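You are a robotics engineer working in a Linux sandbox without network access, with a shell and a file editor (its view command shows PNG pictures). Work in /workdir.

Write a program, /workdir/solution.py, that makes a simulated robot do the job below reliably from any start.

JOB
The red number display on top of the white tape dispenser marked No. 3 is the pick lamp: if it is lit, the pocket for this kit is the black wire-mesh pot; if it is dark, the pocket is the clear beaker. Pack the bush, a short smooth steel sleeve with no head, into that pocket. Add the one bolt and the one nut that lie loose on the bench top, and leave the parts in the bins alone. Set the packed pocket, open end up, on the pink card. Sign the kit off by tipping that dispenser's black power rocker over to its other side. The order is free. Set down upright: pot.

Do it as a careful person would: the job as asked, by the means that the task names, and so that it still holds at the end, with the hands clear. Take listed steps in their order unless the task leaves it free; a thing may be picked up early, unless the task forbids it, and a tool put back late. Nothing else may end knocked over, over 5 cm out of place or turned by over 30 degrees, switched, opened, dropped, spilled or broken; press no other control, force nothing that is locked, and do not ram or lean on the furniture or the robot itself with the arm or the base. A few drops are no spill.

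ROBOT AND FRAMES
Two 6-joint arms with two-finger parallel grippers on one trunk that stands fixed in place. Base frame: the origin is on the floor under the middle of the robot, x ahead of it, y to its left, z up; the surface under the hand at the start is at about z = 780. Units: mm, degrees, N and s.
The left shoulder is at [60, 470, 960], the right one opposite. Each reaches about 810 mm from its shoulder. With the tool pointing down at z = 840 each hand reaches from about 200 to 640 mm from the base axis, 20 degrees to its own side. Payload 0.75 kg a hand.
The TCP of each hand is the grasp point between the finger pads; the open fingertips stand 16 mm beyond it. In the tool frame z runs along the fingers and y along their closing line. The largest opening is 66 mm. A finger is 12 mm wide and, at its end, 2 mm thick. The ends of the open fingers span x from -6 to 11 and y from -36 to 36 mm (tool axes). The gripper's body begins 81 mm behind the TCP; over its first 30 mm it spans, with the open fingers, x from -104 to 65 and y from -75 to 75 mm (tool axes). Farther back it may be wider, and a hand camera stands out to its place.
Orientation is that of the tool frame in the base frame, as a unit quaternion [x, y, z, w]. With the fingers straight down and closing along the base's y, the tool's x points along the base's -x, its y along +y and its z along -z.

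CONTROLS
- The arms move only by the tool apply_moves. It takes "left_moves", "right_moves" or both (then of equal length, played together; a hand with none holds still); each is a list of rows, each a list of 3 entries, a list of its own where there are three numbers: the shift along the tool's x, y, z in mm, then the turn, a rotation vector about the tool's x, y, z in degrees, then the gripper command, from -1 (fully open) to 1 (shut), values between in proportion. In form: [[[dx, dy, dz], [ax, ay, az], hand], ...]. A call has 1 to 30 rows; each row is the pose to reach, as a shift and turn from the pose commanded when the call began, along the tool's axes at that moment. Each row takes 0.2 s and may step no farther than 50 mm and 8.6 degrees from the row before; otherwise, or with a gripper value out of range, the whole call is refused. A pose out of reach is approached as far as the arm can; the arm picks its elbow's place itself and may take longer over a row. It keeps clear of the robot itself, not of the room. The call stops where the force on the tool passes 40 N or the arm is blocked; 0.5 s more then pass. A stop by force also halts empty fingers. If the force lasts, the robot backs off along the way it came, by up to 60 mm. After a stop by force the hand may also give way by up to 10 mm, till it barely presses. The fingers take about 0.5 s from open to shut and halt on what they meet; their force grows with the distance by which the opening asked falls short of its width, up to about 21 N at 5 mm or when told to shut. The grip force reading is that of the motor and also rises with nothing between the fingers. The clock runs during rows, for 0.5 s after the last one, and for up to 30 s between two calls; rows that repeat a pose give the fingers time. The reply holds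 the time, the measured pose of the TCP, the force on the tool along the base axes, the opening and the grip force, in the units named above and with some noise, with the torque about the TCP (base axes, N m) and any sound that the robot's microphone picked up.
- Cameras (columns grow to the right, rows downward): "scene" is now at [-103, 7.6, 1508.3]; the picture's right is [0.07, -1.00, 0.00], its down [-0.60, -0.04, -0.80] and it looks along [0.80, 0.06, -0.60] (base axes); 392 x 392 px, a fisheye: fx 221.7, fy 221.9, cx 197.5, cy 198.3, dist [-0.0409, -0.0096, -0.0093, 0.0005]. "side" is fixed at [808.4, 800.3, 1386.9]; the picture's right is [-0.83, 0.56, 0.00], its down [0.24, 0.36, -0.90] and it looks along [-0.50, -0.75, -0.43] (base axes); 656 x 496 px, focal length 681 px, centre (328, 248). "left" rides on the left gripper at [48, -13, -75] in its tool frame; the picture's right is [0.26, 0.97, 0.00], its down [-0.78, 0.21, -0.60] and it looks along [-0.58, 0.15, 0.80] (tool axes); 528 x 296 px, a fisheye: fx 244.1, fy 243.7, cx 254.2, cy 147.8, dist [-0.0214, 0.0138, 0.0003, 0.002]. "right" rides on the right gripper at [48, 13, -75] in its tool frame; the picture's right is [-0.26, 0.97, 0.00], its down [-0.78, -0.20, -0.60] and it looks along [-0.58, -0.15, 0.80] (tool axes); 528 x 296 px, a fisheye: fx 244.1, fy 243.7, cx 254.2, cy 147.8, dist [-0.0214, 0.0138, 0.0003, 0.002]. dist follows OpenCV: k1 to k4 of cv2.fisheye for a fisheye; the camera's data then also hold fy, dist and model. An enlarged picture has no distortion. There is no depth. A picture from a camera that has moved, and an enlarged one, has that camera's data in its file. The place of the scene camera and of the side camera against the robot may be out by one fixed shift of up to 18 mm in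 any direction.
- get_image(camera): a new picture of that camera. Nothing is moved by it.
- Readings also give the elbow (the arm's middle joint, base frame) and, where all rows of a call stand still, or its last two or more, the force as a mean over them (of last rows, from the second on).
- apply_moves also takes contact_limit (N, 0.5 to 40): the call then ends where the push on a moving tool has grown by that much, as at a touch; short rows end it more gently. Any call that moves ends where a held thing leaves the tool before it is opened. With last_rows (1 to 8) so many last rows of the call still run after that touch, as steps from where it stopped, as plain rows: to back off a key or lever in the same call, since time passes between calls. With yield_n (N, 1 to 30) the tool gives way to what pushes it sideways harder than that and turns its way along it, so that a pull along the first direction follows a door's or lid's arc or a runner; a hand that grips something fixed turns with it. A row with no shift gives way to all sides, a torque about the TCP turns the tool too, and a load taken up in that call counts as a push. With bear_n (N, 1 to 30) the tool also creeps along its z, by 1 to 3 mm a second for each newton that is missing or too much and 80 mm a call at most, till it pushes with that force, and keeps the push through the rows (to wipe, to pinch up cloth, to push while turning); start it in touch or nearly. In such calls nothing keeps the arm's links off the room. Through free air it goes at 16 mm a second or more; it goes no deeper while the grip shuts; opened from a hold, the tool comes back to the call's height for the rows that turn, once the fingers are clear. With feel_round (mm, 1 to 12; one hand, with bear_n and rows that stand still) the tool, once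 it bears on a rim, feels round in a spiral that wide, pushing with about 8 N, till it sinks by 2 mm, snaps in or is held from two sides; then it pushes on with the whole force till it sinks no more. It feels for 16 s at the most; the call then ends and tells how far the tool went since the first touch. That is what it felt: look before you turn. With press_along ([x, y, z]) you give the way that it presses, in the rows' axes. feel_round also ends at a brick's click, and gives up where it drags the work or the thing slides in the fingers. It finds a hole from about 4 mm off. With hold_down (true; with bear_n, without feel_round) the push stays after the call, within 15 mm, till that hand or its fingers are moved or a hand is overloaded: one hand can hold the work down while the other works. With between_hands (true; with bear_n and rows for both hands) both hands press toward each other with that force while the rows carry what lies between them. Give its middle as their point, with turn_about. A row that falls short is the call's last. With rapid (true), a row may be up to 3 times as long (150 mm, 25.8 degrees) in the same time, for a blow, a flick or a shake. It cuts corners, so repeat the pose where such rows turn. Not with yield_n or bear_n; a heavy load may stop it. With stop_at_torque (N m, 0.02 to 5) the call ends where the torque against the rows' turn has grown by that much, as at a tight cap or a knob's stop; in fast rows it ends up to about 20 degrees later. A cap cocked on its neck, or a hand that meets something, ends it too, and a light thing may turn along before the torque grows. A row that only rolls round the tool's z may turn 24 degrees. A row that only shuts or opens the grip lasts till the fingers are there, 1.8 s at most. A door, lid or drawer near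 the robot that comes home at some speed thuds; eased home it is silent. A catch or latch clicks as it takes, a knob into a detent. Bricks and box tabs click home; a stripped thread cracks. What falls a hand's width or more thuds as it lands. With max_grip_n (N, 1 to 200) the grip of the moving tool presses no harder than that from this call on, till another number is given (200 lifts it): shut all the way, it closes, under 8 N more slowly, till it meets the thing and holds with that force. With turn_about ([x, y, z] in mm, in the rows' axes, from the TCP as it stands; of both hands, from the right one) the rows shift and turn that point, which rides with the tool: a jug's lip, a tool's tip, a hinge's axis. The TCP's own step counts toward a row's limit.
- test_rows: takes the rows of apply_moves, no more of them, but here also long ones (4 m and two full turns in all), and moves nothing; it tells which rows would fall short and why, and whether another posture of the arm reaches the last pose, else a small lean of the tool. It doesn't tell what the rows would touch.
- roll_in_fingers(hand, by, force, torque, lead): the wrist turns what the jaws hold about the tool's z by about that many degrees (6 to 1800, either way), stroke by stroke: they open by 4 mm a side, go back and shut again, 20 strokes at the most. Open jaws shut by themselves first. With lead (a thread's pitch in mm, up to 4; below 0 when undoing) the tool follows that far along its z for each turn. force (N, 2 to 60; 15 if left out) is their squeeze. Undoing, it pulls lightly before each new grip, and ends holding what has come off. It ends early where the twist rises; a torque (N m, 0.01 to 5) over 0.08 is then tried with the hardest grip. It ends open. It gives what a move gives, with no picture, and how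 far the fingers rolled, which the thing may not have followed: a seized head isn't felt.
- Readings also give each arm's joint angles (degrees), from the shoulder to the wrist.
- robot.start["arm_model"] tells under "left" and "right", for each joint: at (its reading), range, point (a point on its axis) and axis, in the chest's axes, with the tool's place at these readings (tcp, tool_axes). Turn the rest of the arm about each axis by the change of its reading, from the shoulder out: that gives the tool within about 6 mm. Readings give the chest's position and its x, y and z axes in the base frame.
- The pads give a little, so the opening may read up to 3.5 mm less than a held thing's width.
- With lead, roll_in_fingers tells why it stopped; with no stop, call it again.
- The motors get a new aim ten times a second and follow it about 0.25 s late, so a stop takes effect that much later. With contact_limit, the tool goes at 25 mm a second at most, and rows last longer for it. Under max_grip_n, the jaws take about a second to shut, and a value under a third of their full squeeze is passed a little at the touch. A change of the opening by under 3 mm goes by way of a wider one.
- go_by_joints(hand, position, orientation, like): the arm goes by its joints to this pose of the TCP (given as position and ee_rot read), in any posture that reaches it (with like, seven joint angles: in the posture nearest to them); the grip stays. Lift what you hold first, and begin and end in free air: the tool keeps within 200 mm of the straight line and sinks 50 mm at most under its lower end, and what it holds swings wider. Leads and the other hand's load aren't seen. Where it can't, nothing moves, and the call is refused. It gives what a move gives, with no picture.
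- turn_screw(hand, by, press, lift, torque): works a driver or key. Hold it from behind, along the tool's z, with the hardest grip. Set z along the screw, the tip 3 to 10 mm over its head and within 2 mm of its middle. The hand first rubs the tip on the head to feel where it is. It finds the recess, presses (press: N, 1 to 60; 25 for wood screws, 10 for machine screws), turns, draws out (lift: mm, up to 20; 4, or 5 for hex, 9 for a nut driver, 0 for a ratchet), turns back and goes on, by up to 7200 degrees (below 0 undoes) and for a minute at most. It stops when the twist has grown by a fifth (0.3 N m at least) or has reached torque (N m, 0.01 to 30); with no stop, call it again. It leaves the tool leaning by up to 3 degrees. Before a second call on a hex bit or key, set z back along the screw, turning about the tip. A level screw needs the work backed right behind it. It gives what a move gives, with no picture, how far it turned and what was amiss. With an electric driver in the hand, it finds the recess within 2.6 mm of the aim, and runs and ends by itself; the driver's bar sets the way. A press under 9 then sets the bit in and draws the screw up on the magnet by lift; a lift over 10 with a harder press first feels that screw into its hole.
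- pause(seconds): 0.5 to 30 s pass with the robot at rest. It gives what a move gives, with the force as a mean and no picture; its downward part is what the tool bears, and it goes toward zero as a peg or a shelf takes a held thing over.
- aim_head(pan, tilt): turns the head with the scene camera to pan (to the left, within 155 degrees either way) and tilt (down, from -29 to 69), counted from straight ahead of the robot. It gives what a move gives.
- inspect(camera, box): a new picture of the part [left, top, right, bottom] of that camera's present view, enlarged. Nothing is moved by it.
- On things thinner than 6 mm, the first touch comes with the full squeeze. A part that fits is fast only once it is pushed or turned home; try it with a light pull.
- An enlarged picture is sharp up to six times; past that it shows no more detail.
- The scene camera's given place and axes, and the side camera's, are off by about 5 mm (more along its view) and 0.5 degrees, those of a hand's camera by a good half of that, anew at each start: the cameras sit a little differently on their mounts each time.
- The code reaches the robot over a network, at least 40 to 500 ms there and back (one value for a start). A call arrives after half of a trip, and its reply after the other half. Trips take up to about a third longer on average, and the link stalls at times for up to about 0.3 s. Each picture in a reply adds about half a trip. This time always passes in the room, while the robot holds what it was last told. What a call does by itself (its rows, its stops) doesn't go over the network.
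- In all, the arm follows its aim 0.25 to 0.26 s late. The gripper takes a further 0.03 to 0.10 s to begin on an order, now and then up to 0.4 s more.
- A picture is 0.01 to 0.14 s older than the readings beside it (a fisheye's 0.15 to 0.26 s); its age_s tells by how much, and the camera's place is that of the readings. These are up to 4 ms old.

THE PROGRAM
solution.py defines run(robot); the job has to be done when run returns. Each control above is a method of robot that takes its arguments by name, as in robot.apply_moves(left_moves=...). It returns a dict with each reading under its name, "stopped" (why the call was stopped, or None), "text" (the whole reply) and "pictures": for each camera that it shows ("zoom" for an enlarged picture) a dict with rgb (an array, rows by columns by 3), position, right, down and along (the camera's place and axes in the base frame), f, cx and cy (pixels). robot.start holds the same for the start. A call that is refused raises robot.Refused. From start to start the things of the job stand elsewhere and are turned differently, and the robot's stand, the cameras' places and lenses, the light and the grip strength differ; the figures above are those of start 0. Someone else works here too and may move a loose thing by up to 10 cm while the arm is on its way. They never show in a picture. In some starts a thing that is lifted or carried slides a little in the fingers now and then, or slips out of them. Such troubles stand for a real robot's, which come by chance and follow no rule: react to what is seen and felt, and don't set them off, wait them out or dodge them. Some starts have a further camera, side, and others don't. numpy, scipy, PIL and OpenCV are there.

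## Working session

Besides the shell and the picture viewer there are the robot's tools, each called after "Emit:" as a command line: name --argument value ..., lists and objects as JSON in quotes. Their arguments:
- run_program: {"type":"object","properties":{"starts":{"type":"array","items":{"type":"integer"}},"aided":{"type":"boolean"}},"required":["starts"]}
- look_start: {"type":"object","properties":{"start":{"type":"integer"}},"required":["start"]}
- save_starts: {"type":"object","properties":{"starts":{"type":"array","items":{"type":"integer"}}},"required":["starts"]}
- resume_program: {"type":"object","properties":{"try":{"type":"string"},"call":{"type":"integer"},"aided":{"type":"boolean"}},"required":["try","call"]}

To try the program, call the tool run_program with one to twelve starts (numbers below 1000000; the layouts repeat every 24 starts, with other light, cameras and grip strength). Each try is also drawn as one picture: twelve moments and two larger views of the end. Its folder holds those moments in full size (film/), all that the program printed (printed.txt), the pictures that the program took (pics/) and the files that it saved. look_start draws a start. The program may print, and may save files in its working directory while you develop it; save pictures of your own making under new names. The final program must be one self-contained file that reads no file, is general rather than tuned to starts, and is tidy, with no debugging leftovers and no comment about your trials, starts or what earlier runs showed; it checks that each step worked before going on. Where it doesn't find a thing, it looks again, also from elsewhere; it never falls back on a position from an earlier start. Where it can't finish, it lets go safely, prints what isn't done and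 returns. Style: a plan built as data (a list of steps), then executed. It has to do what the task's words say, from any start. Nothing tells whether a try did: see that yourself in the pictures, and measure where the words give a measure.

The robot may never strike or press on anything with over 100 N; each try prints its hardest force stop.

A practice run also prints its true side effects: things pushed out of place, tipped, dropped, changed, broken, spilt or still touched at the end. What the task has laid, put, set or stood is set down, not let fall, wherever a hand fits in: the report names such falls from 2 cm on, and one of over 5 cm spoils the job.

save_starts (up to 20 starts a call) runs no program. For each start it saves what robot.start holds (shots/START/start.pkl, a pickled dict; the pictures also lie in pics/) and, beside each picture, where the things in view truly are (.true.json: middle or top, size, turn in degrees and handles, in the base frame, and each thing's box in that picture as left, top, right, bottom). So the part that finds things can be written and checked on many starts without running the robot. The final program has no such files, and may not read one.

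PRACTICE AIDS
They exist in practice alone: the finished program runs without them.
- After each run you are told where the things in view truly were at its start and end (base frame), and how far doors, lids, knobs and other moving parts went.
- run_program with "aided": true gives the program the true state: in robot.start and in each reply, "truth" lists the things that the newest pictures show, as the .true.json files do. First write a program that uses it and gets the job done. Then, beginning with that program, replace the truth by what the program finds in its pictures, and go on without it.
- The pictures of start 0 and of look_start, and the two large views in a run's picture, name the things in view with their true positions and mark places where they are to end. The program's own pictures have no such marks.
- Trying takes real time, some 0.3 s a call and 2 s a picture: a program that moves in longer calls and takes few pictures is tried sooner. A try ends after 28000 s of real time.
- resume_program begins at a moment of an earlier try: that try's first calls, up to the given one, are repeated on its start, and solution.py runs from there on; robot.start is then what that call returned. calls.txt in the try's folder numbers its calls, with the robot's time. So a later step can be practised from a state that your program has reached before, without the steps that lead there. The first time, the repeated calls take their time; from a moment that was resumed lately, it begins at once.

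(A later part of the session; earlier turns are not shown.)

```bash
cd /workdir && cat src/30_parts.py src/32_panel.py src/40_arm.py
```

```text
# ---------------------------------------------------------------------------- finding things

# Each part as convex solids: its body, the faces that shine, and its hole.
Shape = namedtuple("Shape", "body bright hole")
SHANK = np.vstack([lying(prism(4.7, 12, -22.0, -22.0), 8.3), lying(prism(4.7, 12, 28.5, 28.5), 4.8)])
SLEEVE = lying(prism(5.5, 12, -16.0, 16.0), 5.5)
SHAPES = {
    BOLT: Shape([SHANK, lying(prism(9.6, 6, -28.5, -22.0, 30.0), 8.5)],
                [SHANK, slab((-28.5, -21.5), (-4.8, 4.8), BENCH + 16.8)], []),
    BUSH: Shape([SLEEVE], [SLEEVE], []),
    NUT: Shape([prism(9.2, 6, BENCH, BENCH + 7.5)], [prism(9.2, 6, BENCH + 7.5, BENCH + 7.5)],
               [prism(4.6, 16, BENCH + 8.0, BENCH + 8.0)]),
}
PART_MARGIN = 16.0

# The scores that a find needs: anywhere on the bench, and close to where the thing is expected.
SURE = {CARD: 0.3, POT: 0.28, BEAKER: 0.23, BOLT: 0.33, BUSH: 0.33, NUT: 0.33}
LIKELY = {POT: 0.24, BEAKER: 0.18, BOLT: 0.21, BUSH: 0.21, NUT: 0.29}
SCALES = np.arange(0.88, 1.21, 0.02)


def part_scores(picture, kind, near, reach, grain, yaws, scales):
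    """A top view, and at each place of it how well the part's outline fits there, and how turned."""
    half = kind.length / 2 + PART_MARGIN
    view = TopView(picture, near, np.add(reach, half), BENCH + 5.0, grain)
    weight = 1.0 + 3.5 * np.minimum(2.0 * np.linalg.norm(grid(half, grain), axis=-1) / kind.length, 1.0) ** 4

    def kernels_at(yaw, scale):
        body, bright, hole = (view.stencil(turned(solids, yaw), half, scale) for solids in SHAPES[kind])
        return *outline(body, bright, hole, weight=weight), 0.3 * contrast(bright, 3.0 / grain)

    return view, *Matcher(*view.edges(), view.greyness()).best_turns(kernels_at, yaws, scales)


def refined_part(picture, kind, rough, scales):
    """The part's exact place. The score is cut where edges run on beyond its outline."""
    yaws = rough.yaw + np.linspace(-1.0, 1.0, 5) * 160.0 / kind.length
    view, scores, yaws = part_scores(picture, kind, rough.xy, 4.0, 0.7, yaws, scales)
    found = view.peak(scores, yaws)
    half = kind.length / 2 + PART_MARGIN
    view = TopView(picture, found.xy, half, BENCH + 5.0, 0.7)
    body = view.stencil(turned(SHAPES[kind].body, found.yaw), half, max(scales))
    energy = sum(view.gradients()[:2])
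    own, close, wide = ((energy * grown(body, width / view.grain)).sum() for width in (1.5, 3.0, 13.0))
    return found._replace(score=found.score * own / (own + wide - close + 1e-6))


def parts_seen(picture, kind, near, reach, yaw=0.0, turn=180.0, scales=(1.0,)):
    """The likeliest places of a part within reach of near and turned from yaw by up to turn."""
    step = 280.0 / kind.length
    steps = int(min(turn, kind.period / 2) / step)
    yaws = yaw + step * np.arange(-steps, steps + 1)
    view, scores, yaws = part_scores(picture, kind, near, reach, 1.0, yaws, scales[::2])
    finds = []
    for _ in range(3):
        rough = view.peak(scores, yaws)
        if rough.score > 0.15:
            finds.append(refined_part(picture, kind, rough, scales))
        scores[np.linalg.norm(view.places - rough.xy, axis=-1) < 8.0] = 0.0
    return finds


def ring_scores(picture, ring, near, reach, grain, scales):
    """A top view, and at each place of it how much of the ring's visible part lies on edges."""
    half = 52.0
    view = TopView(picture, near, np.add(reach, half), BENCH + ring.height, grain)
    away = np.linalg.norm(grid(half, grain), axis=-1)

    def kernels_at(_, scale):
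        return outline(*(np.clip((scale * radius - away) / grain + 0.5, 0.0, 1.0) for radius in ring.radii))

    band = np.abs(away - ring.radii[-1]) < 2.0
    visible = Matcher(view.seen).scores(band / band.sum()).clip(0.45)
    return view, Matcher(*view.edges()).best_turns(kernels_at, [0.0], scales)[0].clip(0.0) / visible


def pinkness(view):
    """1 where the view is pink, even if bright light has bleached it, and 0 elsewhere."""
    red, green, blue = cv2.split(view.soft)
    reddish = (view.greenness() < -0.1) | ((red > 245.0) & (red > green + 2.0))
    return view.seen * (reddish & (blue > green) & (green > 0.55 * red) & (red > 0.7 * np.median(green)))


def cup_seen(picture, cup, near, reach):
    """Where the cup's foot is, seen from afar."""
    (view, foot), (_, rim) = (ring_scores(picture, ring, near, reach, 1.0, (1.0,)) for ring in (cup.foot, cup.rim))
    if cup is BEAKER:       # a clear foot does not show on the card, so there the rim has to do
        foot = np.maximum(foot, 0.8 * rim * (cv2.blur(pinkness(view), (71, 71)) > 0.3))
    return view.peak(np.sqrt(foot * cv2.dilate(rim, np.ones((9, 9)))))


def mouth_seen(picture, cup, near, reach):
    """Where the cup's mouth is, seen from close by."""
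    (view, rim), (_, foot) = (ring_scores(picture, ring, near, reach, 0.8, SCALES) for ring in (cup.rim, cup.foot))
    return view.peak(np.sqrt(rim * cv2.dilate(foot, np.ones((31, 31)))))


def card_seen(picture, near, reach):
    """The place where the card's outline takes in the most pink and the least of the mat."""
    half = np.hypot(*CARD.size) / 2 + 10.0
    view = TopView(picture, near, np.add(reach, half), BENCH + 1.0, 2.0)
    card = slab(*np.outer(CARD.size, (-0.5, 0.5)), view.height)

    def kernels_at(yaw, _):
        inside = view.stencil(turned([card], yaw), half)
        band = grown(inside, 4) - inside
        return (inside - band) / inside.sum(), (0.3 * band - inside) / inside.sum()

    matcher = Matcher(pinkness(view), (view.greenness() > 0.6) * view.seen)
    return view.peak(*matcher.best_turns(kernels_at, np.arange(0.0, 180.0, 4.0)))


def loose_parts(finds, things):
    """The best find of each kind that is neither in a cup nor a piece of a better find."""
    parts, taken = {}, [post for cup in CUPS if cup in things for post in posts_of(cup, things[cup])]
    for kind, found in sorted(finds, key=lambda find: -find[1].score):
        posts = posts_of(kind, found)
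        free = all(distance(mine.xy, other.xy) > other.radius + 1.0 for mine in posts for other in taken)
        if kind not in parts and free:
            parts[kind] = found
            taken += posts
    return parts


def things_seen(picture, spots, reach, known, misses, scales=(1.0,)):
    """The things that are known or sure to be in reach of the spots, and each one's best find.

    A find does not count where a hand camera has twice missed that part.
    """
    def sure():
        return {**known, **{thing: found for thing, found in best.items() if found.score > SURE[thing]}}

    middle, half = np.mean(spots, axis=0), np.ptp(spots, axis=0) / 2 + reach
    best = {CARD: card_seen(picture, middle, half), POT: cup_seen(picture, POT, middle, half)}
    finds = [(kind, found) for kind in KINDS for spot in spots
             for found in parts_seen(picture, kind, spot, reach, scales=scales)
             if sum(distance(found.xy, xy) < 12.0 for other, xy in misses if other is kind) < 2]
    if POT in sure():       # the pot's rings would pass for the beaker's
        picture.hide(prism(POT.radius + 3.0, 16, BENCH, BENCH + POT.height) + np.r_[sure()[POT].xy, 0.0])
    best[BEAKER] = cup_seen(picture, BEAKER, middle, half)
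    best.update(loose_parts(finds, sure()))
    return sure(), best


def front_seen(picture):
    """How far ahead the bench's mat begins."""
    view = TopView(picture, (250.0, -100.0), (110.0, 200.0), BENCH, 2.0)
    bare = np.percentile(view.greenness(), 70, axis=0) < 0.4
    return float(view.places[0, bare, 0].max(initial=140.0)) + 12.0


def foot_seen(picture, cup, near):
    """Where a cup stands whose rim is hidden by the hand that holds it."""
    view, scores = ring_scores(picture, cup.foot, near, 35.0, 1.0, (1.0,))
    disc = np.float32(np.linalg.norm(grid(52.0, 1.0), axis=-1) < cup.foot.radii[-1])
    return view.peak(scores * Matcher(view.greyness()).scores(contrast(disc, 8)).clip(0.0))


def steel_seen(picture, cup, mouth):
    """The area of the cup's floor that is taken up by things with edges."""
    view, scores = ring_scores(picture, cup.foot, mouth, 14.0, 0.8, SCALES[::2])
    floor = np.linalg.norm(view.places - view.peak(scores).xy, axis=-1) < cup.foot.radii[-1] - 8.0
    edges = floor & (np.sqrt(sum(view.gradients()[:2])) > 0.07 * np.median(view.soft[floor]))
    filled = cv2.morphologyEx(np.uint8(edges), cv2.MORPH_CLOSE, cv2.getStructuringElement(cv2.MORPH_ELLIPSE, (9, 9)))
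    return float(filled.sum() * view.grain ** 2)


# The dispenser's dark key panel, counted from the power rocker's middle.
PANEL_TOP = BENCH + 155.0
PANEL_X, PANEL_Y = (-16.7, 16.7), (-113.0, 15.5)
DISPLAY = np.array([0.0, -101.0])
PANEL_TURNS = np.arange(-12.0, 12.1, 2.0)


def whiteness(view):
    grey = view.soft.min(axis=2)
    return view.seen * np.clip(4.0 * grey / np.percentile(grey, 98) - 2.4, -1.0, 1.0)


def panel_seen(picture, near, reach):
    """The rocker's place, by the dark panel on the dispenser's white top."""
    half = 10.0 - PANEL_Y[0]
    view = TopView(picture, near, np.add(reach, half), PANEL_TOP, 1.0)

    def kernels_at(yaw, _):
        return [-0.5 * contrast(view.stencil(turned([slab(PANEL_X, PANEL_Y, PANEL_TOP)], yaw), half), 6)]

    return view.peak(*Matcher(whiteness(view)).best_turns(kernels_at, PANEL_TURNS))


def display_lit(picture, rocker):
    middle = rocker.xy + turned([np.r_[DISPLAY, 0.0]], rocker.yaw)[0][:2]
    red, green, blue = cv2.split(TopView(picture, middle, (13.0, 8.0), PANEL_TOP, 0.5).rgb)
    return bool(np.percentile(red - np.maximum(green, blue), 90) > 35.0)


def rocker_seen(picture, near, reach, scales):
    """The middle of the rocker's top and a score, by its marks O and I and by the panel's end.

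    Their size in the picture tells how far off they are.
    """
    top, half = near[2], 30.0
    view = TopView(picture, near, reach + half, top, 0.35)
    matcher = Matcher(whiteness(view))
    shapes = [*(prism(radius, 20, top, top) - (0.0, 5.25, 0.0) for radius in (3.0, 1.8)),
              slab((-0.75, 0.75), (2.3, 8.2), top), slab((-8.0, 8.0), (-9.5, 9.5), top),
              slab((-16.3, 16.3), (-60.0, 15.2), top + PANEL_TOP - ROCKER.top)]

    def kernels_at(yaw, scale):
        outer, inner, stroke, face, panel = (view.stencil([shape], half, scale) for shape in turned(shapes, yaw))
        marks = outer - inner + stroke
        return [0.3 * (marks / marks.sum() - face / face.sum()) - 0.2 * contrast(panel, 8)]

    yaws = view.peak(*matcher.best_turns(kernels_at, PANEL_TURNS[::2], scales[::3])).yaw + np.array([-2.0, 0.0, 2.0])
    finds = {scale: view.peak(*matcher.best_turns(kernels_at, yaws, [scale])) for scale in scales}
    scale = max(finds, key=lambda scale: finds[scale].score)
    return picture.position + (np.r_[finds[scale].xy, top] - picture.position) / scale, finds[scale].score


# ---------------------------------------------------------------------------- arms

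TIP = np.array([3.0, 0.0, 16.0])
FINGER_HALF, FULL_OPENING = 5.3, 66.0
LENS_ASIDE = {"right": 13.0, "left": -13.0}
STRAIGHT_DOWN = np.diag([-1.0, 1.0, -1.0])


def make_pose(xy, z, yaw, lean=(0.0, 0.0)):
    return np.array([xy[0], xy[1], z, yaw, lean[0], lean[1]], dtype=float)


def shifted(pose, shift):
    return pose + np.pad(np.asarray(shift, dtype=float), (0, 6 - len(shift)))


def at_height(pose, z):
    return shifted(pose, (0.0, 0.0, z - pose[2]))


def turn_matrix(vector):
    return cv2.Rodrigues(np.radians(np.asarray(vector, dtype=float)))[0]


def turn_vector(matrix):
    return Rotation.from_matrix(matrix).as_rotvec(degrees=True)


def tool_axes(pose):
    return turn_matrix((pose[5], -pose[4], 0.0)) @ turn_matrix((0.0, 0.0, pose[3])) @ STRAIGHT_DOWN


def tool_frame(pose):
    axes = tool_axes(pose)
    return pose[:3] - axes @ TIP, axes


def in_short_rows(frames):
    """The tool frames, with more between them wherever one row could not make the step."""
    rows = frames[:1]
    for (tcp, axes), (next_tcp, next_axes) in zip(frames, frames[1:]):
        turn = turn_vector(next_axes @ axes.T)
        count = int(max(np.linalg.norm(next_tcp - tcp) / 45.0, np.linalg.norm(turn) / 8.0)) + 1
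        for share in np.arange(1, count + 1) / count:
            rows.append((tcp + share * (next_tcp - tcp), turn_matrix(share * turn) @ axes))
    return rows


class Chain:
    """The kinematics of one arm."""

    JOINTS = [0, 1, 3, 4, 5, 6]
    LONGEST, COMFORTABLE, SHORTEST = 566.0, 545.0, 200.0

    def __init__(self, start, side):
        model = start["arm_model"][side]
        chest, origin = np.array(start["chest axes"]).T, np.array(start["chest position"])
        self.rest = np.array(model["at"])[self.JOINTS]
        self.points = np.array(model["point"])[self.JOINTS] @ chest.T + origin
        axes = np.array(model["axis"])[self.JOINTS] @ chest.T
        self.axes = axes / np.linalg.norm(axes, axis=1, keepdims=True)
        self.tcp = chest @ model["tcp"] + origin
        self.tool = chest @ Rotation.from_matrix(np.array(model["tool_axes"]).T).as_matrix()
        self.shoulder = self.points[1]
        self.hand_length = float((self.tcp - self.points[4]) @ self.tool[:, 2])

    def forward(self, joints):
        """The TCP, the tool's axes and the Jacobian at these joint angles."""
        turn, shift, axes, points = np.eye(3), np.zeros(3), [], []
        for axis, point, angle in zip(self.axes, self.points, joints - self.rest):
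            axes.append(turn @ axis)
            points.append(turn @ point + shift)
            step = turn_matrix(axis * angle)
            shift, turn = shift + turn @ (point - step @ point), turn @ step
        tcp, axes = turn @ self.tcp + shift, np.array(axes)
        jacobian = np.vstack([np.radians(np.cross(axes, tcp - points)).T, axes.T])
        return tcp, turn @ self.tool, jacobian

    def inverse(self, tcp, axes, joints):
        for _ in range(40):
            now, now_axes, jacobian = self.forward(joints)
            error = np.r_[tcp - now, turn_vector(axes @ now_axes.T)]
            if np.abs(error).max() < 0.01:
                return joints
            step = np.linalg.solve(jacobian.T @ jacobian + 1e-4 * np.eye(6), jacobian.T @ error)
            joints = joints + step * min(1.0, 12.0 / np.abs(step).max())
        raise Setback("a pose is out of the arm's reach")

    def torques(self, joints, force, moment):
        """What the motors exert beyond the arm's weight, given the force and moment readings."""
        _, axes, jacobian = self.forward(joints)
        turning = jacobian[3:].T
        at_wrist = np.degrees(jacobian[:3].T) - np.cross(turning, self.hand_length * axes[:, 2])
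        return -np.r_[at_wrist[:3] @ force / 1000.0, turning[3:] @ moment]

    def radius(self, joints):
        return distance(self.forward(joints)[0], self.shoulder)

    def azimuth(self, xy):
        return bearing(np.asarray(xy[:2]) - self.shoulder[:2])

    def near_yaw(self, yaw, xy):
        """The same turn of the hand, counted so that the wrist stays within its range."""
        return self.azimuth(xy) + wrapped(yaw - self.azimuth(xy))

    def stretch(self, pose):
        tcp, axes = tool_frame(pose)
        return float(np.linalg.norm(tcp - self.hand_length * axes[:, 2] - self.shoulder))

    def reaches(self, pose):
        outward = pose[4:] @ heading(self.azimuth(pose))
        return (self.SHORTEST < self.stretch(pose) < self.LONGEST and outward > -35.0
                and abs(pose[3] - self.azimuth(pose)) < 150.0)

    def eased(self, pose, most=45):
        """The pose, leant outward as far as it takes to spare the arm a full stretch."""
        outward = np.r_[0.0, 0.0, 0.0, 0.0, heading(self.azimuth(pose))]
        for lean in range(most):
            if self.stretch(pose + lean * outward) < self.COMFORTABLE:
                return pose + lean * outward
        return pose + most * outward


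class Arm:
    """Moves one arm along straight lines and makes up for the give and friction of its joints."""

    GIVE = np.array([0.35, 0.365, 0.21, 1.6, 0.7, 0.0])          # degrees per N m
    FRICTION = np.array([0.3, 2.1, 2.0, 0.09, 0.33, 0.0])        # N m

    def __init__(self, robot, side):
        self.robot, self.side = robot, side
        self.chain = Chain(robot.start, side)
        self.home = make_pose((300.0, self.chain.shoulder[1]), 1135.0, 0.0)
        self.grip = -1.0
        self.read(robot.start)

    def read(self, reply):
        self.tcp = np.array(reply[self.side + "_position"])
        self.axes = Rotation.from_quat(reply[self.side + "_ee_rot"]).as_matrix()
        self.opening = reply[self.side + "_opening"]
        angles = np.array(reply[self.side + "_joint angles"])[Chain.JOINTS]
        self.joints = self.chain.inverse(self.tcp, self.axes, angles)
        self.torques = self.chain.torques(self.joints, np.array(reply[self.side + "_ft_force"]),
                                          np.array(reply[self.side + "_moment"]))
        self.heard = str(reply.get("heard", ""))
        fingers, tip = self.axes[:, 2], self.tcp + self.axes @ TIP
        lean = heading(bearing(fingers)) * np.degrees(np.arccos(np.clip(-fingers[2], -1.0, 1.0)))
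        level = turn_matrix((-lean[1], lean[0], 0.0)) @ self.axes
        self.pose = make_pose(tip, tip[2], self.chain.near_yaw(bearing(-level[:, 0]), tip), lean)

    def commands_through(self, poses, step):
        """Tool frames to command, beginning with the present one, that lead through the poses."""
        joints, torques, last = self.joints, self.torques, self.pose
        commands = [self.command_for(joints, torques)]
        for pose in poses:
            change = pose - last
            count = max(1.0, np.linalg.norm(change[:3]) / step, np.linalg.norm(change[3:]) / 5.0)
            for share in np.linspace(0.0, 1.0, int(np.ceil(count)) + 1)[1:]:
                onward = self.chain.inverse(*tool_frame(last + share * change), joints)
                lifting = np.array([0.0, 0.006 * (self.chain.radius(onward) - 170.0), 0.4, 0.0, 0.0, 0.0])
                torques = np.clip(torques + 30.0 * (onward - joints), -self.FRICTION - lifting, self.FRICTION)
                joints = onward
                commands.append(self.command_for(joints, torques))
            last = pose
        return commands

    def command_for(self, joints, torques):
        sag = np.array([0.0, 0.0022 * self.chain.radius(joints), 0.35, 0.0, 0.0, 0.0])
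        return self.chain.forward(joints + self.GIVE * torques - sag)[:2]

    def send(self, rows, **options):
        reply = self.robot.apply_moves(**{self.side + "_moves": rows}, **options)
        self.read(reply)
        if reply["stopped"]:
            raise Setback(f"the {self.side} arm was stopped: {reply['stopped']}")

    def move(self, *poses, step=26.0):
        commands = in_short_rows(self.commands_through(poses, step))
        commands += commands[-1:] * 2
        for first in range(0, len(commands) - 1, 30):
            origin, axes = commands[first]
            self.send([[(axes.T @ (tcp - origin)).tolist(), turn_vector(axes.T @ turn).tolist(), self.grip]
                       for tcp, turn in commands[first + 1:first + 31]])

    def settle(self, pose, within=2.0, step=10.0):
        """Moves to the pose and corrects till the readings agree with it."""
        for _ in range(3):
            self.move(pose, step=step)
            if distance(self.pose, pose) < within and abs(self.pose[2] - pose[2]) < 2.0 * within:
                return

    def bear_down(self, force):
        """Creeps straight down for a moment, pushing with this force; tells how far it sank."""
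        height = self.pose[2]
        self.send([[[0.0, 0.0, 0.0], [0.0, 0.0, 0.0], self.grip]] * 8,
                  bear_n=force, press_along=(-self.axes[2]).tolist())
        return height - self.pose[2]

    def touch_down(self, height):
        """Sinks until the hand, or what it holds, rests; tells whether it does at about this height."""
        stalls = 0
        for _ in range(8):
            stalls = stalls + 1 if self.bear_down(3.5) < 2.0 else 0
            if stalls > (self.pose[2] > height + 14.0) or self.pose[2] < height - 15.0:
                break
        self.move(shifted(self.pose, (0.0, 0.0, 1.2)))
        return abs(self.pose[2] - height) < 15.0

    def lower(self, pose):
        """Sinks to the pose in short moves; tells whether nothing held the hand back."""
        for stage in np.linspace(self.pose, pose, int((self.pose[2] - pose[2]) / 14.0) + 2)[1:]:
            self.move(at_height(pose, stage[2]), step=4.0)
            if self.pose[2] > stage[2] + 6.0:
                return False
        return True

    def set_opening(self, opening, rows=1):
        grip = float(np.clip(1.0 - 2.0 * opening / FULL_OPENING, -1.0, 1.0))
        ramp = np.linspace(1.0 - 2.0 * min(self.opening / FULL_OPENING, 1.0), grip, rows + 1)[1:]
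        self.grip = grip
        self.send([[[0.0, 0.0, 0.0], [0.0, 0.0, 0.0], float(np.clip(share, -1.0, 1.0))]
                   for share in (*ramp, grip, grip)])
```

```bash
cd /workdir && cat src/50_plan.py src/52_fingers.py src/55_eyes.py
```

```text
# ---------------------------------------------------------------------------- planning

Post = namedtuple("Post", "xy radius top")
Grasp = namedtuple("Grasp", "cost side pose opening found")
Hold = namedtuple("Hold", "cost side round turn")
Carry = namedtuple("Carry", "hold corners card")
Step = namedtuple("Step", "action side thing how")

TRAVEL = BENCH + 145.0
LOOK_BACK = 110.0
PINCH_DEPTH, PINCH_OPENING = 25.0, 36.0
CARRY_LIFT, MOST_CUP_LEAN = 36.0, 36
ON_CARD = (26.0, 14.0)      # along and across the card, from its middle


def finger_points(opening, spare=0.0):
    """Points on one finger, from the point between the fingertips, in tool axes."""
    points = []
    for back in np.r_[0.0:20.0:4.0, 20.0:98.0:8.0]:
        near = min(FINGER_HALF + 0.17 * back + max(0.0, back - 50.0), 27.0) + spare
        far = min(FINGER_HALF + 0.37 * back, 31.0) + spare
        inner, outer = 0.1 * back - spare, min(1.0 + 0.45 * back, 27.0) + spare
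        points += [(x, opening / 2 + y, -back) for x in np.linspace(-far, near, 4) for y in (inner, outer)]
    return np.array(points)


@lru_cache(maxsize=None)
def hand_points(side, opening):
    """Points on the outside of a hand, from the point between its fingertips, in tool axes."""
    points = [point for sign in (-1, 1) for point in finger_points(opening) * (1.0, sign, 1.0)]
    lens = LENS_ASIDE[side]
    blocks = [((-26, 20), (-76, 76), (-127, -97)),
              ((20, 62), (lens - 11, lens + 11), (-110, -88)),
              ((-140, -60), (-28, 28), (-160, -112)),
              ((-60, 32), (-30, 30), (-200, -108))]
    for block in blocks:
        ticks = [np.linspace(low, high, int((high - low) / 14) + 2) for low, high in block]
        points += np.stack(np.meshgrid(*ticks), axis=-1).reshape(-1, 3).tolist()
    return np.array(points)


def posts_of(thing, found):
    """Upright cylinders that take in a cup or a part."""
    top = BENCH + thing.height
    if thing in CUPS:
        return [Post(found.xy, thing.radius, top)]
    if thing is NUT:
        return [Post(found.xy, 9.5, top)]
    spread = thing.length / 2 - 5.0
    return [Post(found.xy + along * heading(found.yaw), 10.0 if thing is BOLT else 6.0, top)
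            for along in np.linspace(-spread, spread, 5)]


def clearance(side, pose, opening, posts, back):
    """The least gap between the hand and the posts or the tall things at the bench's back."""
    points = pose[:3] + hand_points(side, opening) @ tool_axes(pose).T
    gaps = [back - points[:, 0].max()]
    for post in posts:
        beside = np.linalg.norm(points[:, :2] - post.xy, axis=1) - post.radius
        gaps.append(np.maximum(beside, points[:, 2] - post.top).min())
    return min(gaps)


def on_card(xy, card):
    return bool((np.abs(heading([card.yaw, card.yaw + 90.0]) @ (xy - card.xy)) <= ON_CARD).all())


def look_pose(pose, height=LOOK_BACK):
    """The pose drawn back along the fingers, from where the hand camera sees the work."""
    fingers = tool_axes(pose)[:, 2]
    return shifted(pose, fingers * height / fingers[2])


def search_pose(chain, xy):
    """A pose from which the hand camera sees the bench round this spot, or None."""
    azimuth = chain.azimuth(xy)
    for lean in (0.0, 15.0, 30.0, 45.0):
        pose = look_pose(make_pose(xy - 30.0 * heading(azimuth), BENCH, azimuth, lean * heading(azimuth)), 200.0)
        if chain.SHORTEST < chain.stretch(pose) < chain.COMFORTABLE:
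            return pose
    return None


def part_grasp(arm, kind, found, posts, back, tried):
    """The best way for this hand to take the part, or None; ways tried before count against."""
    chain, best = arm.chain, None
    for turn in np.arange(0.0, 360.0, min(kind.period, 180.0)):
        yaw = chain.near_yaw(found.yaw + turn, found.xy)
        earlier = [grasp.pose for grasp in tried if grasp.side == arm.side
                   and abs(grasp.pose[3] - yaw) < 20.0 and distance(grasp.pose, found.xy) < 30.0]
        for pitch, roll in product((0, 10, -10, 20, -20, 30, -30, 40), (0, 7, -7, 14, -14)):
            pose = make_pose(found.xy, BENCH, yaw, pitch * heading(yaw) + roll * heading(yaw + 90))
            repeats = sum(1.0 if distance(pose[4:], other[4:]) < 8.0 else 0.5 for other in earlier)
            cost = (max(0.35 * pitch, -0.25 * pitch) + 0.7 * abs(roll) + 0.03 * abs(yaw - chain.azimuth(found.xy))
                    + 0.2 * max(0.0, chain.stretch(pose) - chain.COMFORTABLE) + 6.0 * repeats ** 2)
            if (best and cost > best.cost) or not chain.reaches(pose):
                continue
            way = np.linspace(pose, chain.eased(look_pose(pose)), 3)
            for spare, penalty in ((24.0, 0.0), (14.0, 4.0)):
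                opening = kind.grip + spare
                gap = min(clearance(arm.side, stage, opening, posts, back) for stage in way)
                total = cost + penalty + 1.5 * max(0.0, 12.0 - gap)
                if gap > 1.0 and (best is None or total < best.cost):
                    best = Grasp(total, arm.side, pose, opening, found)
    return best


def entry_pose(chain, cup, xy):
    """The pose just over the cup's mouth from which a part is lowered in, or None."""
    azimuth = chain.azimuth(xy)
    pose = chain.eased(make_pose(xy, BENCH + cup.height + 12.0, azimuth, 5.0 * heading(azimuth)), 7)
    return pose if chain.SHORTEST < chain.stretch(pose) < chain.COMFORTABLE + 5.0 else None


def pinch_pose(chain, cup, xy, hold, lift=0.0, hanging=False):
    """The pose that pinches the cup's wall on the side nearest the shoulder.

    The hand leans outward only as far as the reach asks. A cup that hangs from the fingers
    leans with them, so its foot then lies beyond the fingertips.
    """
    outward, wall = chain.azimuth(xy) + hold.round, cup.height - PINCH_DEPTH
    for lean in range(MOST_CUP_LEAN + 1):
        slant = np.radians(lean)
        inward = cup.radius - 2.0 + np.sin(slant) * (wall if hanging else -0.25 * PINCH_DEPTH)
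        pose = make_pose(xy - inward * heading(outward), BENCH + wall * np.cos(slant * hanging),
                         outward + hold.turn, lean * heading(outward))
        if chain.stretch(shifted(pose, (0.0, 0.0, CARRY_LIFT))) < chain.COMFORTABLE + min(0.8 * lean, 16.0):
            break
    return shifted(pose, (0.0, 0.0, lift))


def cup_hold(arm, cup, start, goal, posts, back, tried=()):
    """The best way for this hand to hold the cup from start to goal, or None; failed ways count against."""
    chain, best = arm.chain, None
    for round_, turn in product((0, 25, -25, 50, -50), (90, -90)):
        repeats = sum(1 + (other.round == round_) for other in tried if other.side == arm.side)
        hold = Hold(0.1 * abs(round_) + 10.0 * repeats, arm.side, round_, turn)
        if best and hold.cost > best.cost:
            continue
        poses = [pinch_pose(chain, cup, start, hold), pinch_pose(chain, cup, goal, hold, hanging=True)]
        if not all(chain.reaches(shifted(pose, (0.0, 0.0, CARRY_LIFT))) for pose in poses):
            continue
        leans = [np.linalg.norm(pose[4:]) for pose in poses]
        gap = min(clearance(arm.side, pose, PINCH_OPENING, posts, back) for pose in poses)
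        cost = hold.cost + 0.05 * leans[0] ** 2 + 0.6 * leans[1] ** 2 + 1.5 * max(0.0, 12.0 - gap)
        if gap > 1.0 and (best is None or cost < best.cost):
            best = hold._replace(cost=cost)
    return best


def squeeze(corners, room, posts, front):
    """How much of this room a line through the corners lacks beside the posts or the bench's edge."""
    line = np.vstack([np.linspace(a, b, 24) for a, b in zip(corners, corners[1:])])
    gaps = np.min([line[:, 0] - front] + [np.linalg.norm(line - post.xy, axis=1) - post.radius
                                          for post in posts], axis=0)
    return max(0.0, room - gaps.min()) if gaps.min() < min(gaps[0], gaps[-1]) - 1.0 else 0.0


def route(chain, start, goal, radius, posts, front):
    """A short way, and its cost, for a thing of this radius: round tall posts and seldom over low ones."""
    middle, across = (start + goal) / 2, heading(bearing(goal - start) + 90.0)
    farthest = max(distance(xy, chain.shoulder) for xy in (start, goal, chain.shoulder + (480, 0, 0)))
    tall, options = [post for post in posts if post.top > BENCH + CARRY_LIFT], []
    for along, aside in product((0.0, -0.25, 0.25), (0, 30, -30, 60, -60, 100, -100, 140, -140)):
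        corners = [start, middle + along * (goal - start) + aside * across, goal]
        if distance(corners[1], chain.shoulder) <= farthest:
            cost = squeeze(corners, radius + 14.0, posts, front) + 10.0 * squeeze(corners, radius + 14.0, tall, 0.0)
            options.append((cost + 0.02 * abs(aside), corners))
    return min(options, key=lambda option: option[0])


class Planner:
    """Turns a survey of the bench into the list of steps that is left to do."""

    def __init__(self, arms, survey, pocket, tried):
        self.arms, self.survey, self.pocket, self.tried = arms, survey, pocket, tried
        self.things = dict(survey.things)
        self.steps = []

    @property
    def place(self):
        return self.things[self.pocket].xy

    @property
    def loose(self):
        return [kind for kind in KINDS if kind in self.things]

    def posts(self, without=None):
        return [post for thing, found in self.things.items() if thing not in (CARD, without)
                for post in posts_of(thing, found)]

    def shoulder_gap(self, side, xy):
        return distance(xy, self.arms[side].chain.shoulder)

    def nearest_side(self, xy):
        return min(SIDES, key=lambda side: self.shoulder_gap(side, xy))

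    def packers(self, xy):
        return {side for side, arm in self.arms.items() if entry_pose(arm.chain, self.pocket, xy) is not None}

    def grasps(self, kind, sides, posts):
        grasps = (part_grasp(self.arms[side], kind, self.things[kind], posts, self.survey.back, self.tried[kind])
                  for side in sides)
        return [grasp for grasp in grasps if grasp]

    def free_places(self, room, without=None):
        """Spots on the bench, between the things that are known, with this much room round them."""
        ys, posts = [found.xy[1] for found in self.things.values()] + [0.0], self.posts(without)
        spots = product(np.arange(self.survey.front + 65.0, self.survey.back - 150.0, 25.0),
                        np.arange(min(ys), max(ys) + 1.0, 25.0))
        return [np.array(xy) for xy in spots if all(distance(xy, post.xy) > post.radius + room for post in posts)]

    def laying(self, side, kind):
        """The step that lays a held part down, where both hands reach it if that can be."""
        def cost(xy):
            return max(self.shoulder_gap(other, xy) for other in SIDES) + 1e3 * (self.shoulder_gap(side, xy) > 530.0)

        return Step("lay", side, kind, min(self.free_places(80.0) or self.free_places(35.0), key=cost))

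    def search(self, thing, handled):
        """Steps that look for a thing with the hand cameras, at the likeliest places first."""
        steps, things = [], self.things
        hints = [found.xy for other, found in self.survey.hints.items() if other is thing]
        if handled and self.pocket in things:
            steps.append(Step("check", self.nearest_side(self.place), thing, self.place))
        shadows = [things[cup].xy + 60.0 * heading(bearing(things[cup].xy)) for cup in CUPS if cup in things]
        rows = np.linspace(self.survey.front + 60.0, self.survey.back - 90.0, 3)
        sweep = [np.array([x, y]) for y in (0.0, 170.0, 340.0, -170.0, -340.0, -510.0) for x in rows]
        for xy in hints + shadows + sweep:
            side = self.nearest_side(xy)
            if search_pose(self.arms[side].chain, xy) is not None:
                steps.append(Step("seek", side, thing, xy))
        return steps

    def packing(self, side, kind):
        return [Step(action, side, kind, self.place) for action in ("pack", "check")]

    def add_packing(self):
        """Packs every part that one hand can bring to the pocket where it now stands."""
        while True:
            options = [(grasp, kind) for kind in self.loose
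                       for grasp in self.grasps(kind, self.packers(self.place), self.posts(kind))]
            if not options:
                return
            grasp, kind = min(options, key=lambda option: option[0].cost)
            self.steps += [Step("take", grasp.side, kind, grasp), *self.packing(grasp.side, kind)]
            del self.things[kind]

    def add_carry(self):
        """Carries the pocket to the card, or to a place from where the job can go on."""
        cup, card, posts, back = self.pocket, self.things[CARD], self.posts(self.pocket), self.survey.back
        takers = [{grasp.side for grasp in self.grasps(kind, SIDES, [])} for kind in self.loose]
        last_holds = [cup_hold(arm, cup, card.xy, card.xy, posts, back) for arm in self.arms.values()]

        def strain(side, xy, easy):
            return 0.5 * max(0.0, self.shoulder_gap(side, xy) - easy)

        def work_left(xy):
            packers = self.packers(xy)
            stranded = sum(not sides & packers for sides in takers)
            if xy is card.xy:
                return 200.0 * stranded
            finishing = min((hold.cost + strain(hold.side, xy, 530.0) for hold in last_holds if hold), default=0.0)
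            packing = max((min(strain(side, xy, 500.0) for side in sides) for sides in takers if sides), default=0.0)
            return 200.0 * stranded + 40.0 + finishing + packing + 0.02 * distance(xy, self.place)

        goals = [xy for xy in self.free_places(cup.radius + 40.0, cup) if distance(xy, self.place) > 40.0]
        best = None
        for goal in sorted([card.xy] * (not on_card(self.place, card)) + goals, key=work_left)[:60]:
            if best and work_left(goal) > best[0]:
                break
            for arm in self.arms.values():
                hold = cup_hold(arm, cup, self.place, goal, posts, back, self.tried[cup])
                if hold:
                    detour, corners = route(arm.chain, self.place, goal, cup.radius, posts, self.survey.front)
                    cost = work_left(goal) + hold.cost + detour
                    if best is None or cost < best[0]:
                        best = (cost, Carry(hold, corners, card if goal is card.xy else None))
        if best:
            self.steps.append(Step("carry", best[1].hold.side, cup, best[1]))
            self.things[cup] = self.things[cup]._replace(xy=best[1].corners[-1])
        return bool(best)

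    def kit_done(self):
        return not self.loose and on_card(self.place, self.things[CARD])

    def plan(self, held, may_sign):
        for side, kind in held.items():
            if side not in self.packers(self.place):
                return [self.laying(side, kind)]
            self.steps += self.packing(side, kind)
        self.add_packing()
        for _ in range(3):
            if self.kit_done() or not self.add_carry():
                break
            self.add_packing()
        if may_sign and self.kit_done():
            self.steps.append(Step("tip", self.nearest_side(self.survey.rocker), ROCKER, self.survey.rocker))
        return self.steps


# ---------------------------------------------------------------------------- looking

def fingers_of(arm, length, spare=0.0):
    """The corners of the two fingers' front parts, in the base frame."""
    points = finger_points(max(arm.opening, 0.0), spare)
    points = points[points[:, 2] >= -length]
    return [arm.pose[:3] + (points * (1.0, sign, 1.0)) @ arm.axes.T for sign in (-1, 1)]


def mount_error(picture, arm):
    """By how much a hand camera sits off its given place, in tool axes, from the shut fingers."""
    apex, error = arm.pose[:3] + arm.axes @ (FINGER_HALF, 0.0, 0.0), np.zeros(3)
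    for reach in (10.0, 2.0):
        view = TopView(picture, apex, reach + 12.0, apex[2], 0.2)
        wedge = view.stencil([np.vstack(fingers_of(arm, 44.0)) - np.r_[view.centre, 0.0]], 12.0)
        shade = -np.log(view.soft[..., 1] + 10.0)
        scores = Matcher(*view.edges(), shade).scores(*outline(wedge), 0.2 * contrast(wedge, 8))
        shift = np.r_[view.peak(scores).xy - view.centre, 0.0]
        picture.position -= shift
        error += shift @ arm.axes
    return error


class Eyes:
    """Takes pictures with the head's and the hands' cameras and tells what they show."""

    HEAD_TURNS = ((0.0, 48.0), (10.0, 42.0), (-10.0, 52.0))
    SPOTS = np.array(list(product((315.0, 525.0), np.arange(-520.0, 321.0, 210.0))))

    def __init__(self, robot, arms):
        self.robot, self.arms = robot, arms
        self.head = None
        self.mount_errors = {}

    def whole(self, camera):
        return Picture(self.robot.get_image(camera=camera)["pictures"][camera])

    def lens(self, camera):
        """An earlier picture of this camera, put where the camera now is."""
        if camera not in self.arms:
            return self.head
        start, arm = self.robot.start, self.arms[camera]
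        picture = Picture(start["pictures"][camera])
        turn = arm.axes @ Rotation.from_quat(start[camera + "_ee_rot"]).as_matrix().T
        picture.position = arm.tcp + turn @ (picture.position - start[camera + "_position"])
        picture.axes = turn @ picture.axes
        return picture

    def enlarged(self, camera, xy, z, radius):
        box = self.lens(camera).box_round(np.r_[xy[:2], z], radius)
        return Picture(self.robot.inspect(camera=camera, box=box)["pictures"]["zoom"])

    def calibrate(self, arm):
        self.mount_errors[arm.side] = mount_error(self.enlarged(arm.side, arm.pose, arm.pose[2], 25.0), arm)

    def from_hand(self, arm, *area):
        """The hand camera's picture, or an area of it, with the fingers marked as in the way."""
        picture = self.enlarged(arm.side, *area) if area else self.whole(arm.side)
        picture.position -= arm.axes @ self.mount_errors[arm.side]
        for finger in fingers_of(arm, 76.0, 1.0):
            picture.hide(finger)
        return picture

    def dispenser(self):
        """The rocker's place and whether the display is lit."""
        for camera, y in product(("scene", *SIDES), (200.0, -100.0, -400.0)):
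            rough = panel_seen(self.enlarged(camera, (660.0, y), PANEL_TOP, 200.0), (660.0, y), (150.0, 200.0))
            if rough.score > 0.55:
                picture = self.enlarged(camera, rough.xy + DISPLAY / 2, PANEL_TOP, 120.0)
                rocker = panel_seen(picture, rough.xy, 15.0)
                return rocker.xy, display_lit(picture, rocker)
        raise Setback("the tape dispenser is not in sight")

    def survey(self, attempt, known, misses):
        """What the head sees of the bench; each attempt turns it another way."""
        pan, tilt = self.HEAD_TURNS[attempt % len(self.HEAD_TURNS)]
        self.robot.aim_head(pan=pan, tilt=tilt)
        self.head = self.whole("scene")
        rocker, lit = self.dispenser()
        picture = joined([self.enlarged("scene", (410.0, y), BENCH, 175.0) for y in np.arange(-520.0, 300.0, 200.0)])
        things, hints = things_seen(picture, self.SPOTS, 108.0, known, misses)
        return Survey(front_seen(picture), rocker[0] - 20.0, rocker, lit, things, hints)

    def things_from_hand(self, arm, xy, known):
        picture = self.from_hand(arm, xy, BENCH, 150.0)
        return things_seen(picture, [xy], 95.0, known, [], SCALES[2:-3:3])[0]

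    def part_from_hand(self, arm, kind, near, reach, turn, sunk=0.0):
        """The part close to where it is expected, or None; the hand is lower than read by sunk."""
        picture = self.from_hand(arm, near.xy, BENCH + 5.0, reach + kind.length / 2 + 8.0)
        picture.position[2] -= sunk
        finds = parts_seen(picture, kind, near.xy, reach, near.yaw, turn, SCALES[::2])
        return max((found for found in finds if found.score > LIKELY[kind]), default=None,
                   key=lambda found: found.score - 0.002 * distance(found.xy, near.xy))

    def cup_from_hand(self, arm, cup, near, reach):
        found = mouth_seen(self.from_hand(arm), cup, near, 110.0)
        if found.score < LIKELY[cup] or distance(found.xy, near) > reach:
            raise Setback(f"the {cup.name} is not where it was seen")
        return found.xy

    def steel_inside(self, arm, cup, mouth):
        return steel_seen(self.from_hand(arm, mouth, BENCH, 62.0), cup, mouth)

    def rocker_from_hand(self, arm, near, reach, scales):
        return rocker_seen(self.from_hand(arm, near, near[2], reach + 35.0), near, reach, scales)

    def way_to_card(self, cup, card):
        """From the cup's foot to the card's middle; no way at all unless the head sees both."""
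        picture = self.enlarged("scene", card.xy, BENCH, 170.0)
        foot, card = foot_seen(picture, cup, card.xy), card_seen(picture, card.xy, 100.0)
        return (card.xy - foot.xy) * (foot.score > 0.08 and card.score > 0.25)

    def stands_near(self, cup, xy):
        """Where the head sees the cup standing, and the card round about."""
        picture = self.enlarged("scene", xy, BENCH + 30.0, 150.0)
        found = cup_seen(picture, cup, xy, 40.0)
        if found.score < SURE[cup]:
            raise Setback(f"the {cup.name} does not stand where it was set down")
        return found.xy, card_seen(picture, xy, 60.0)
```

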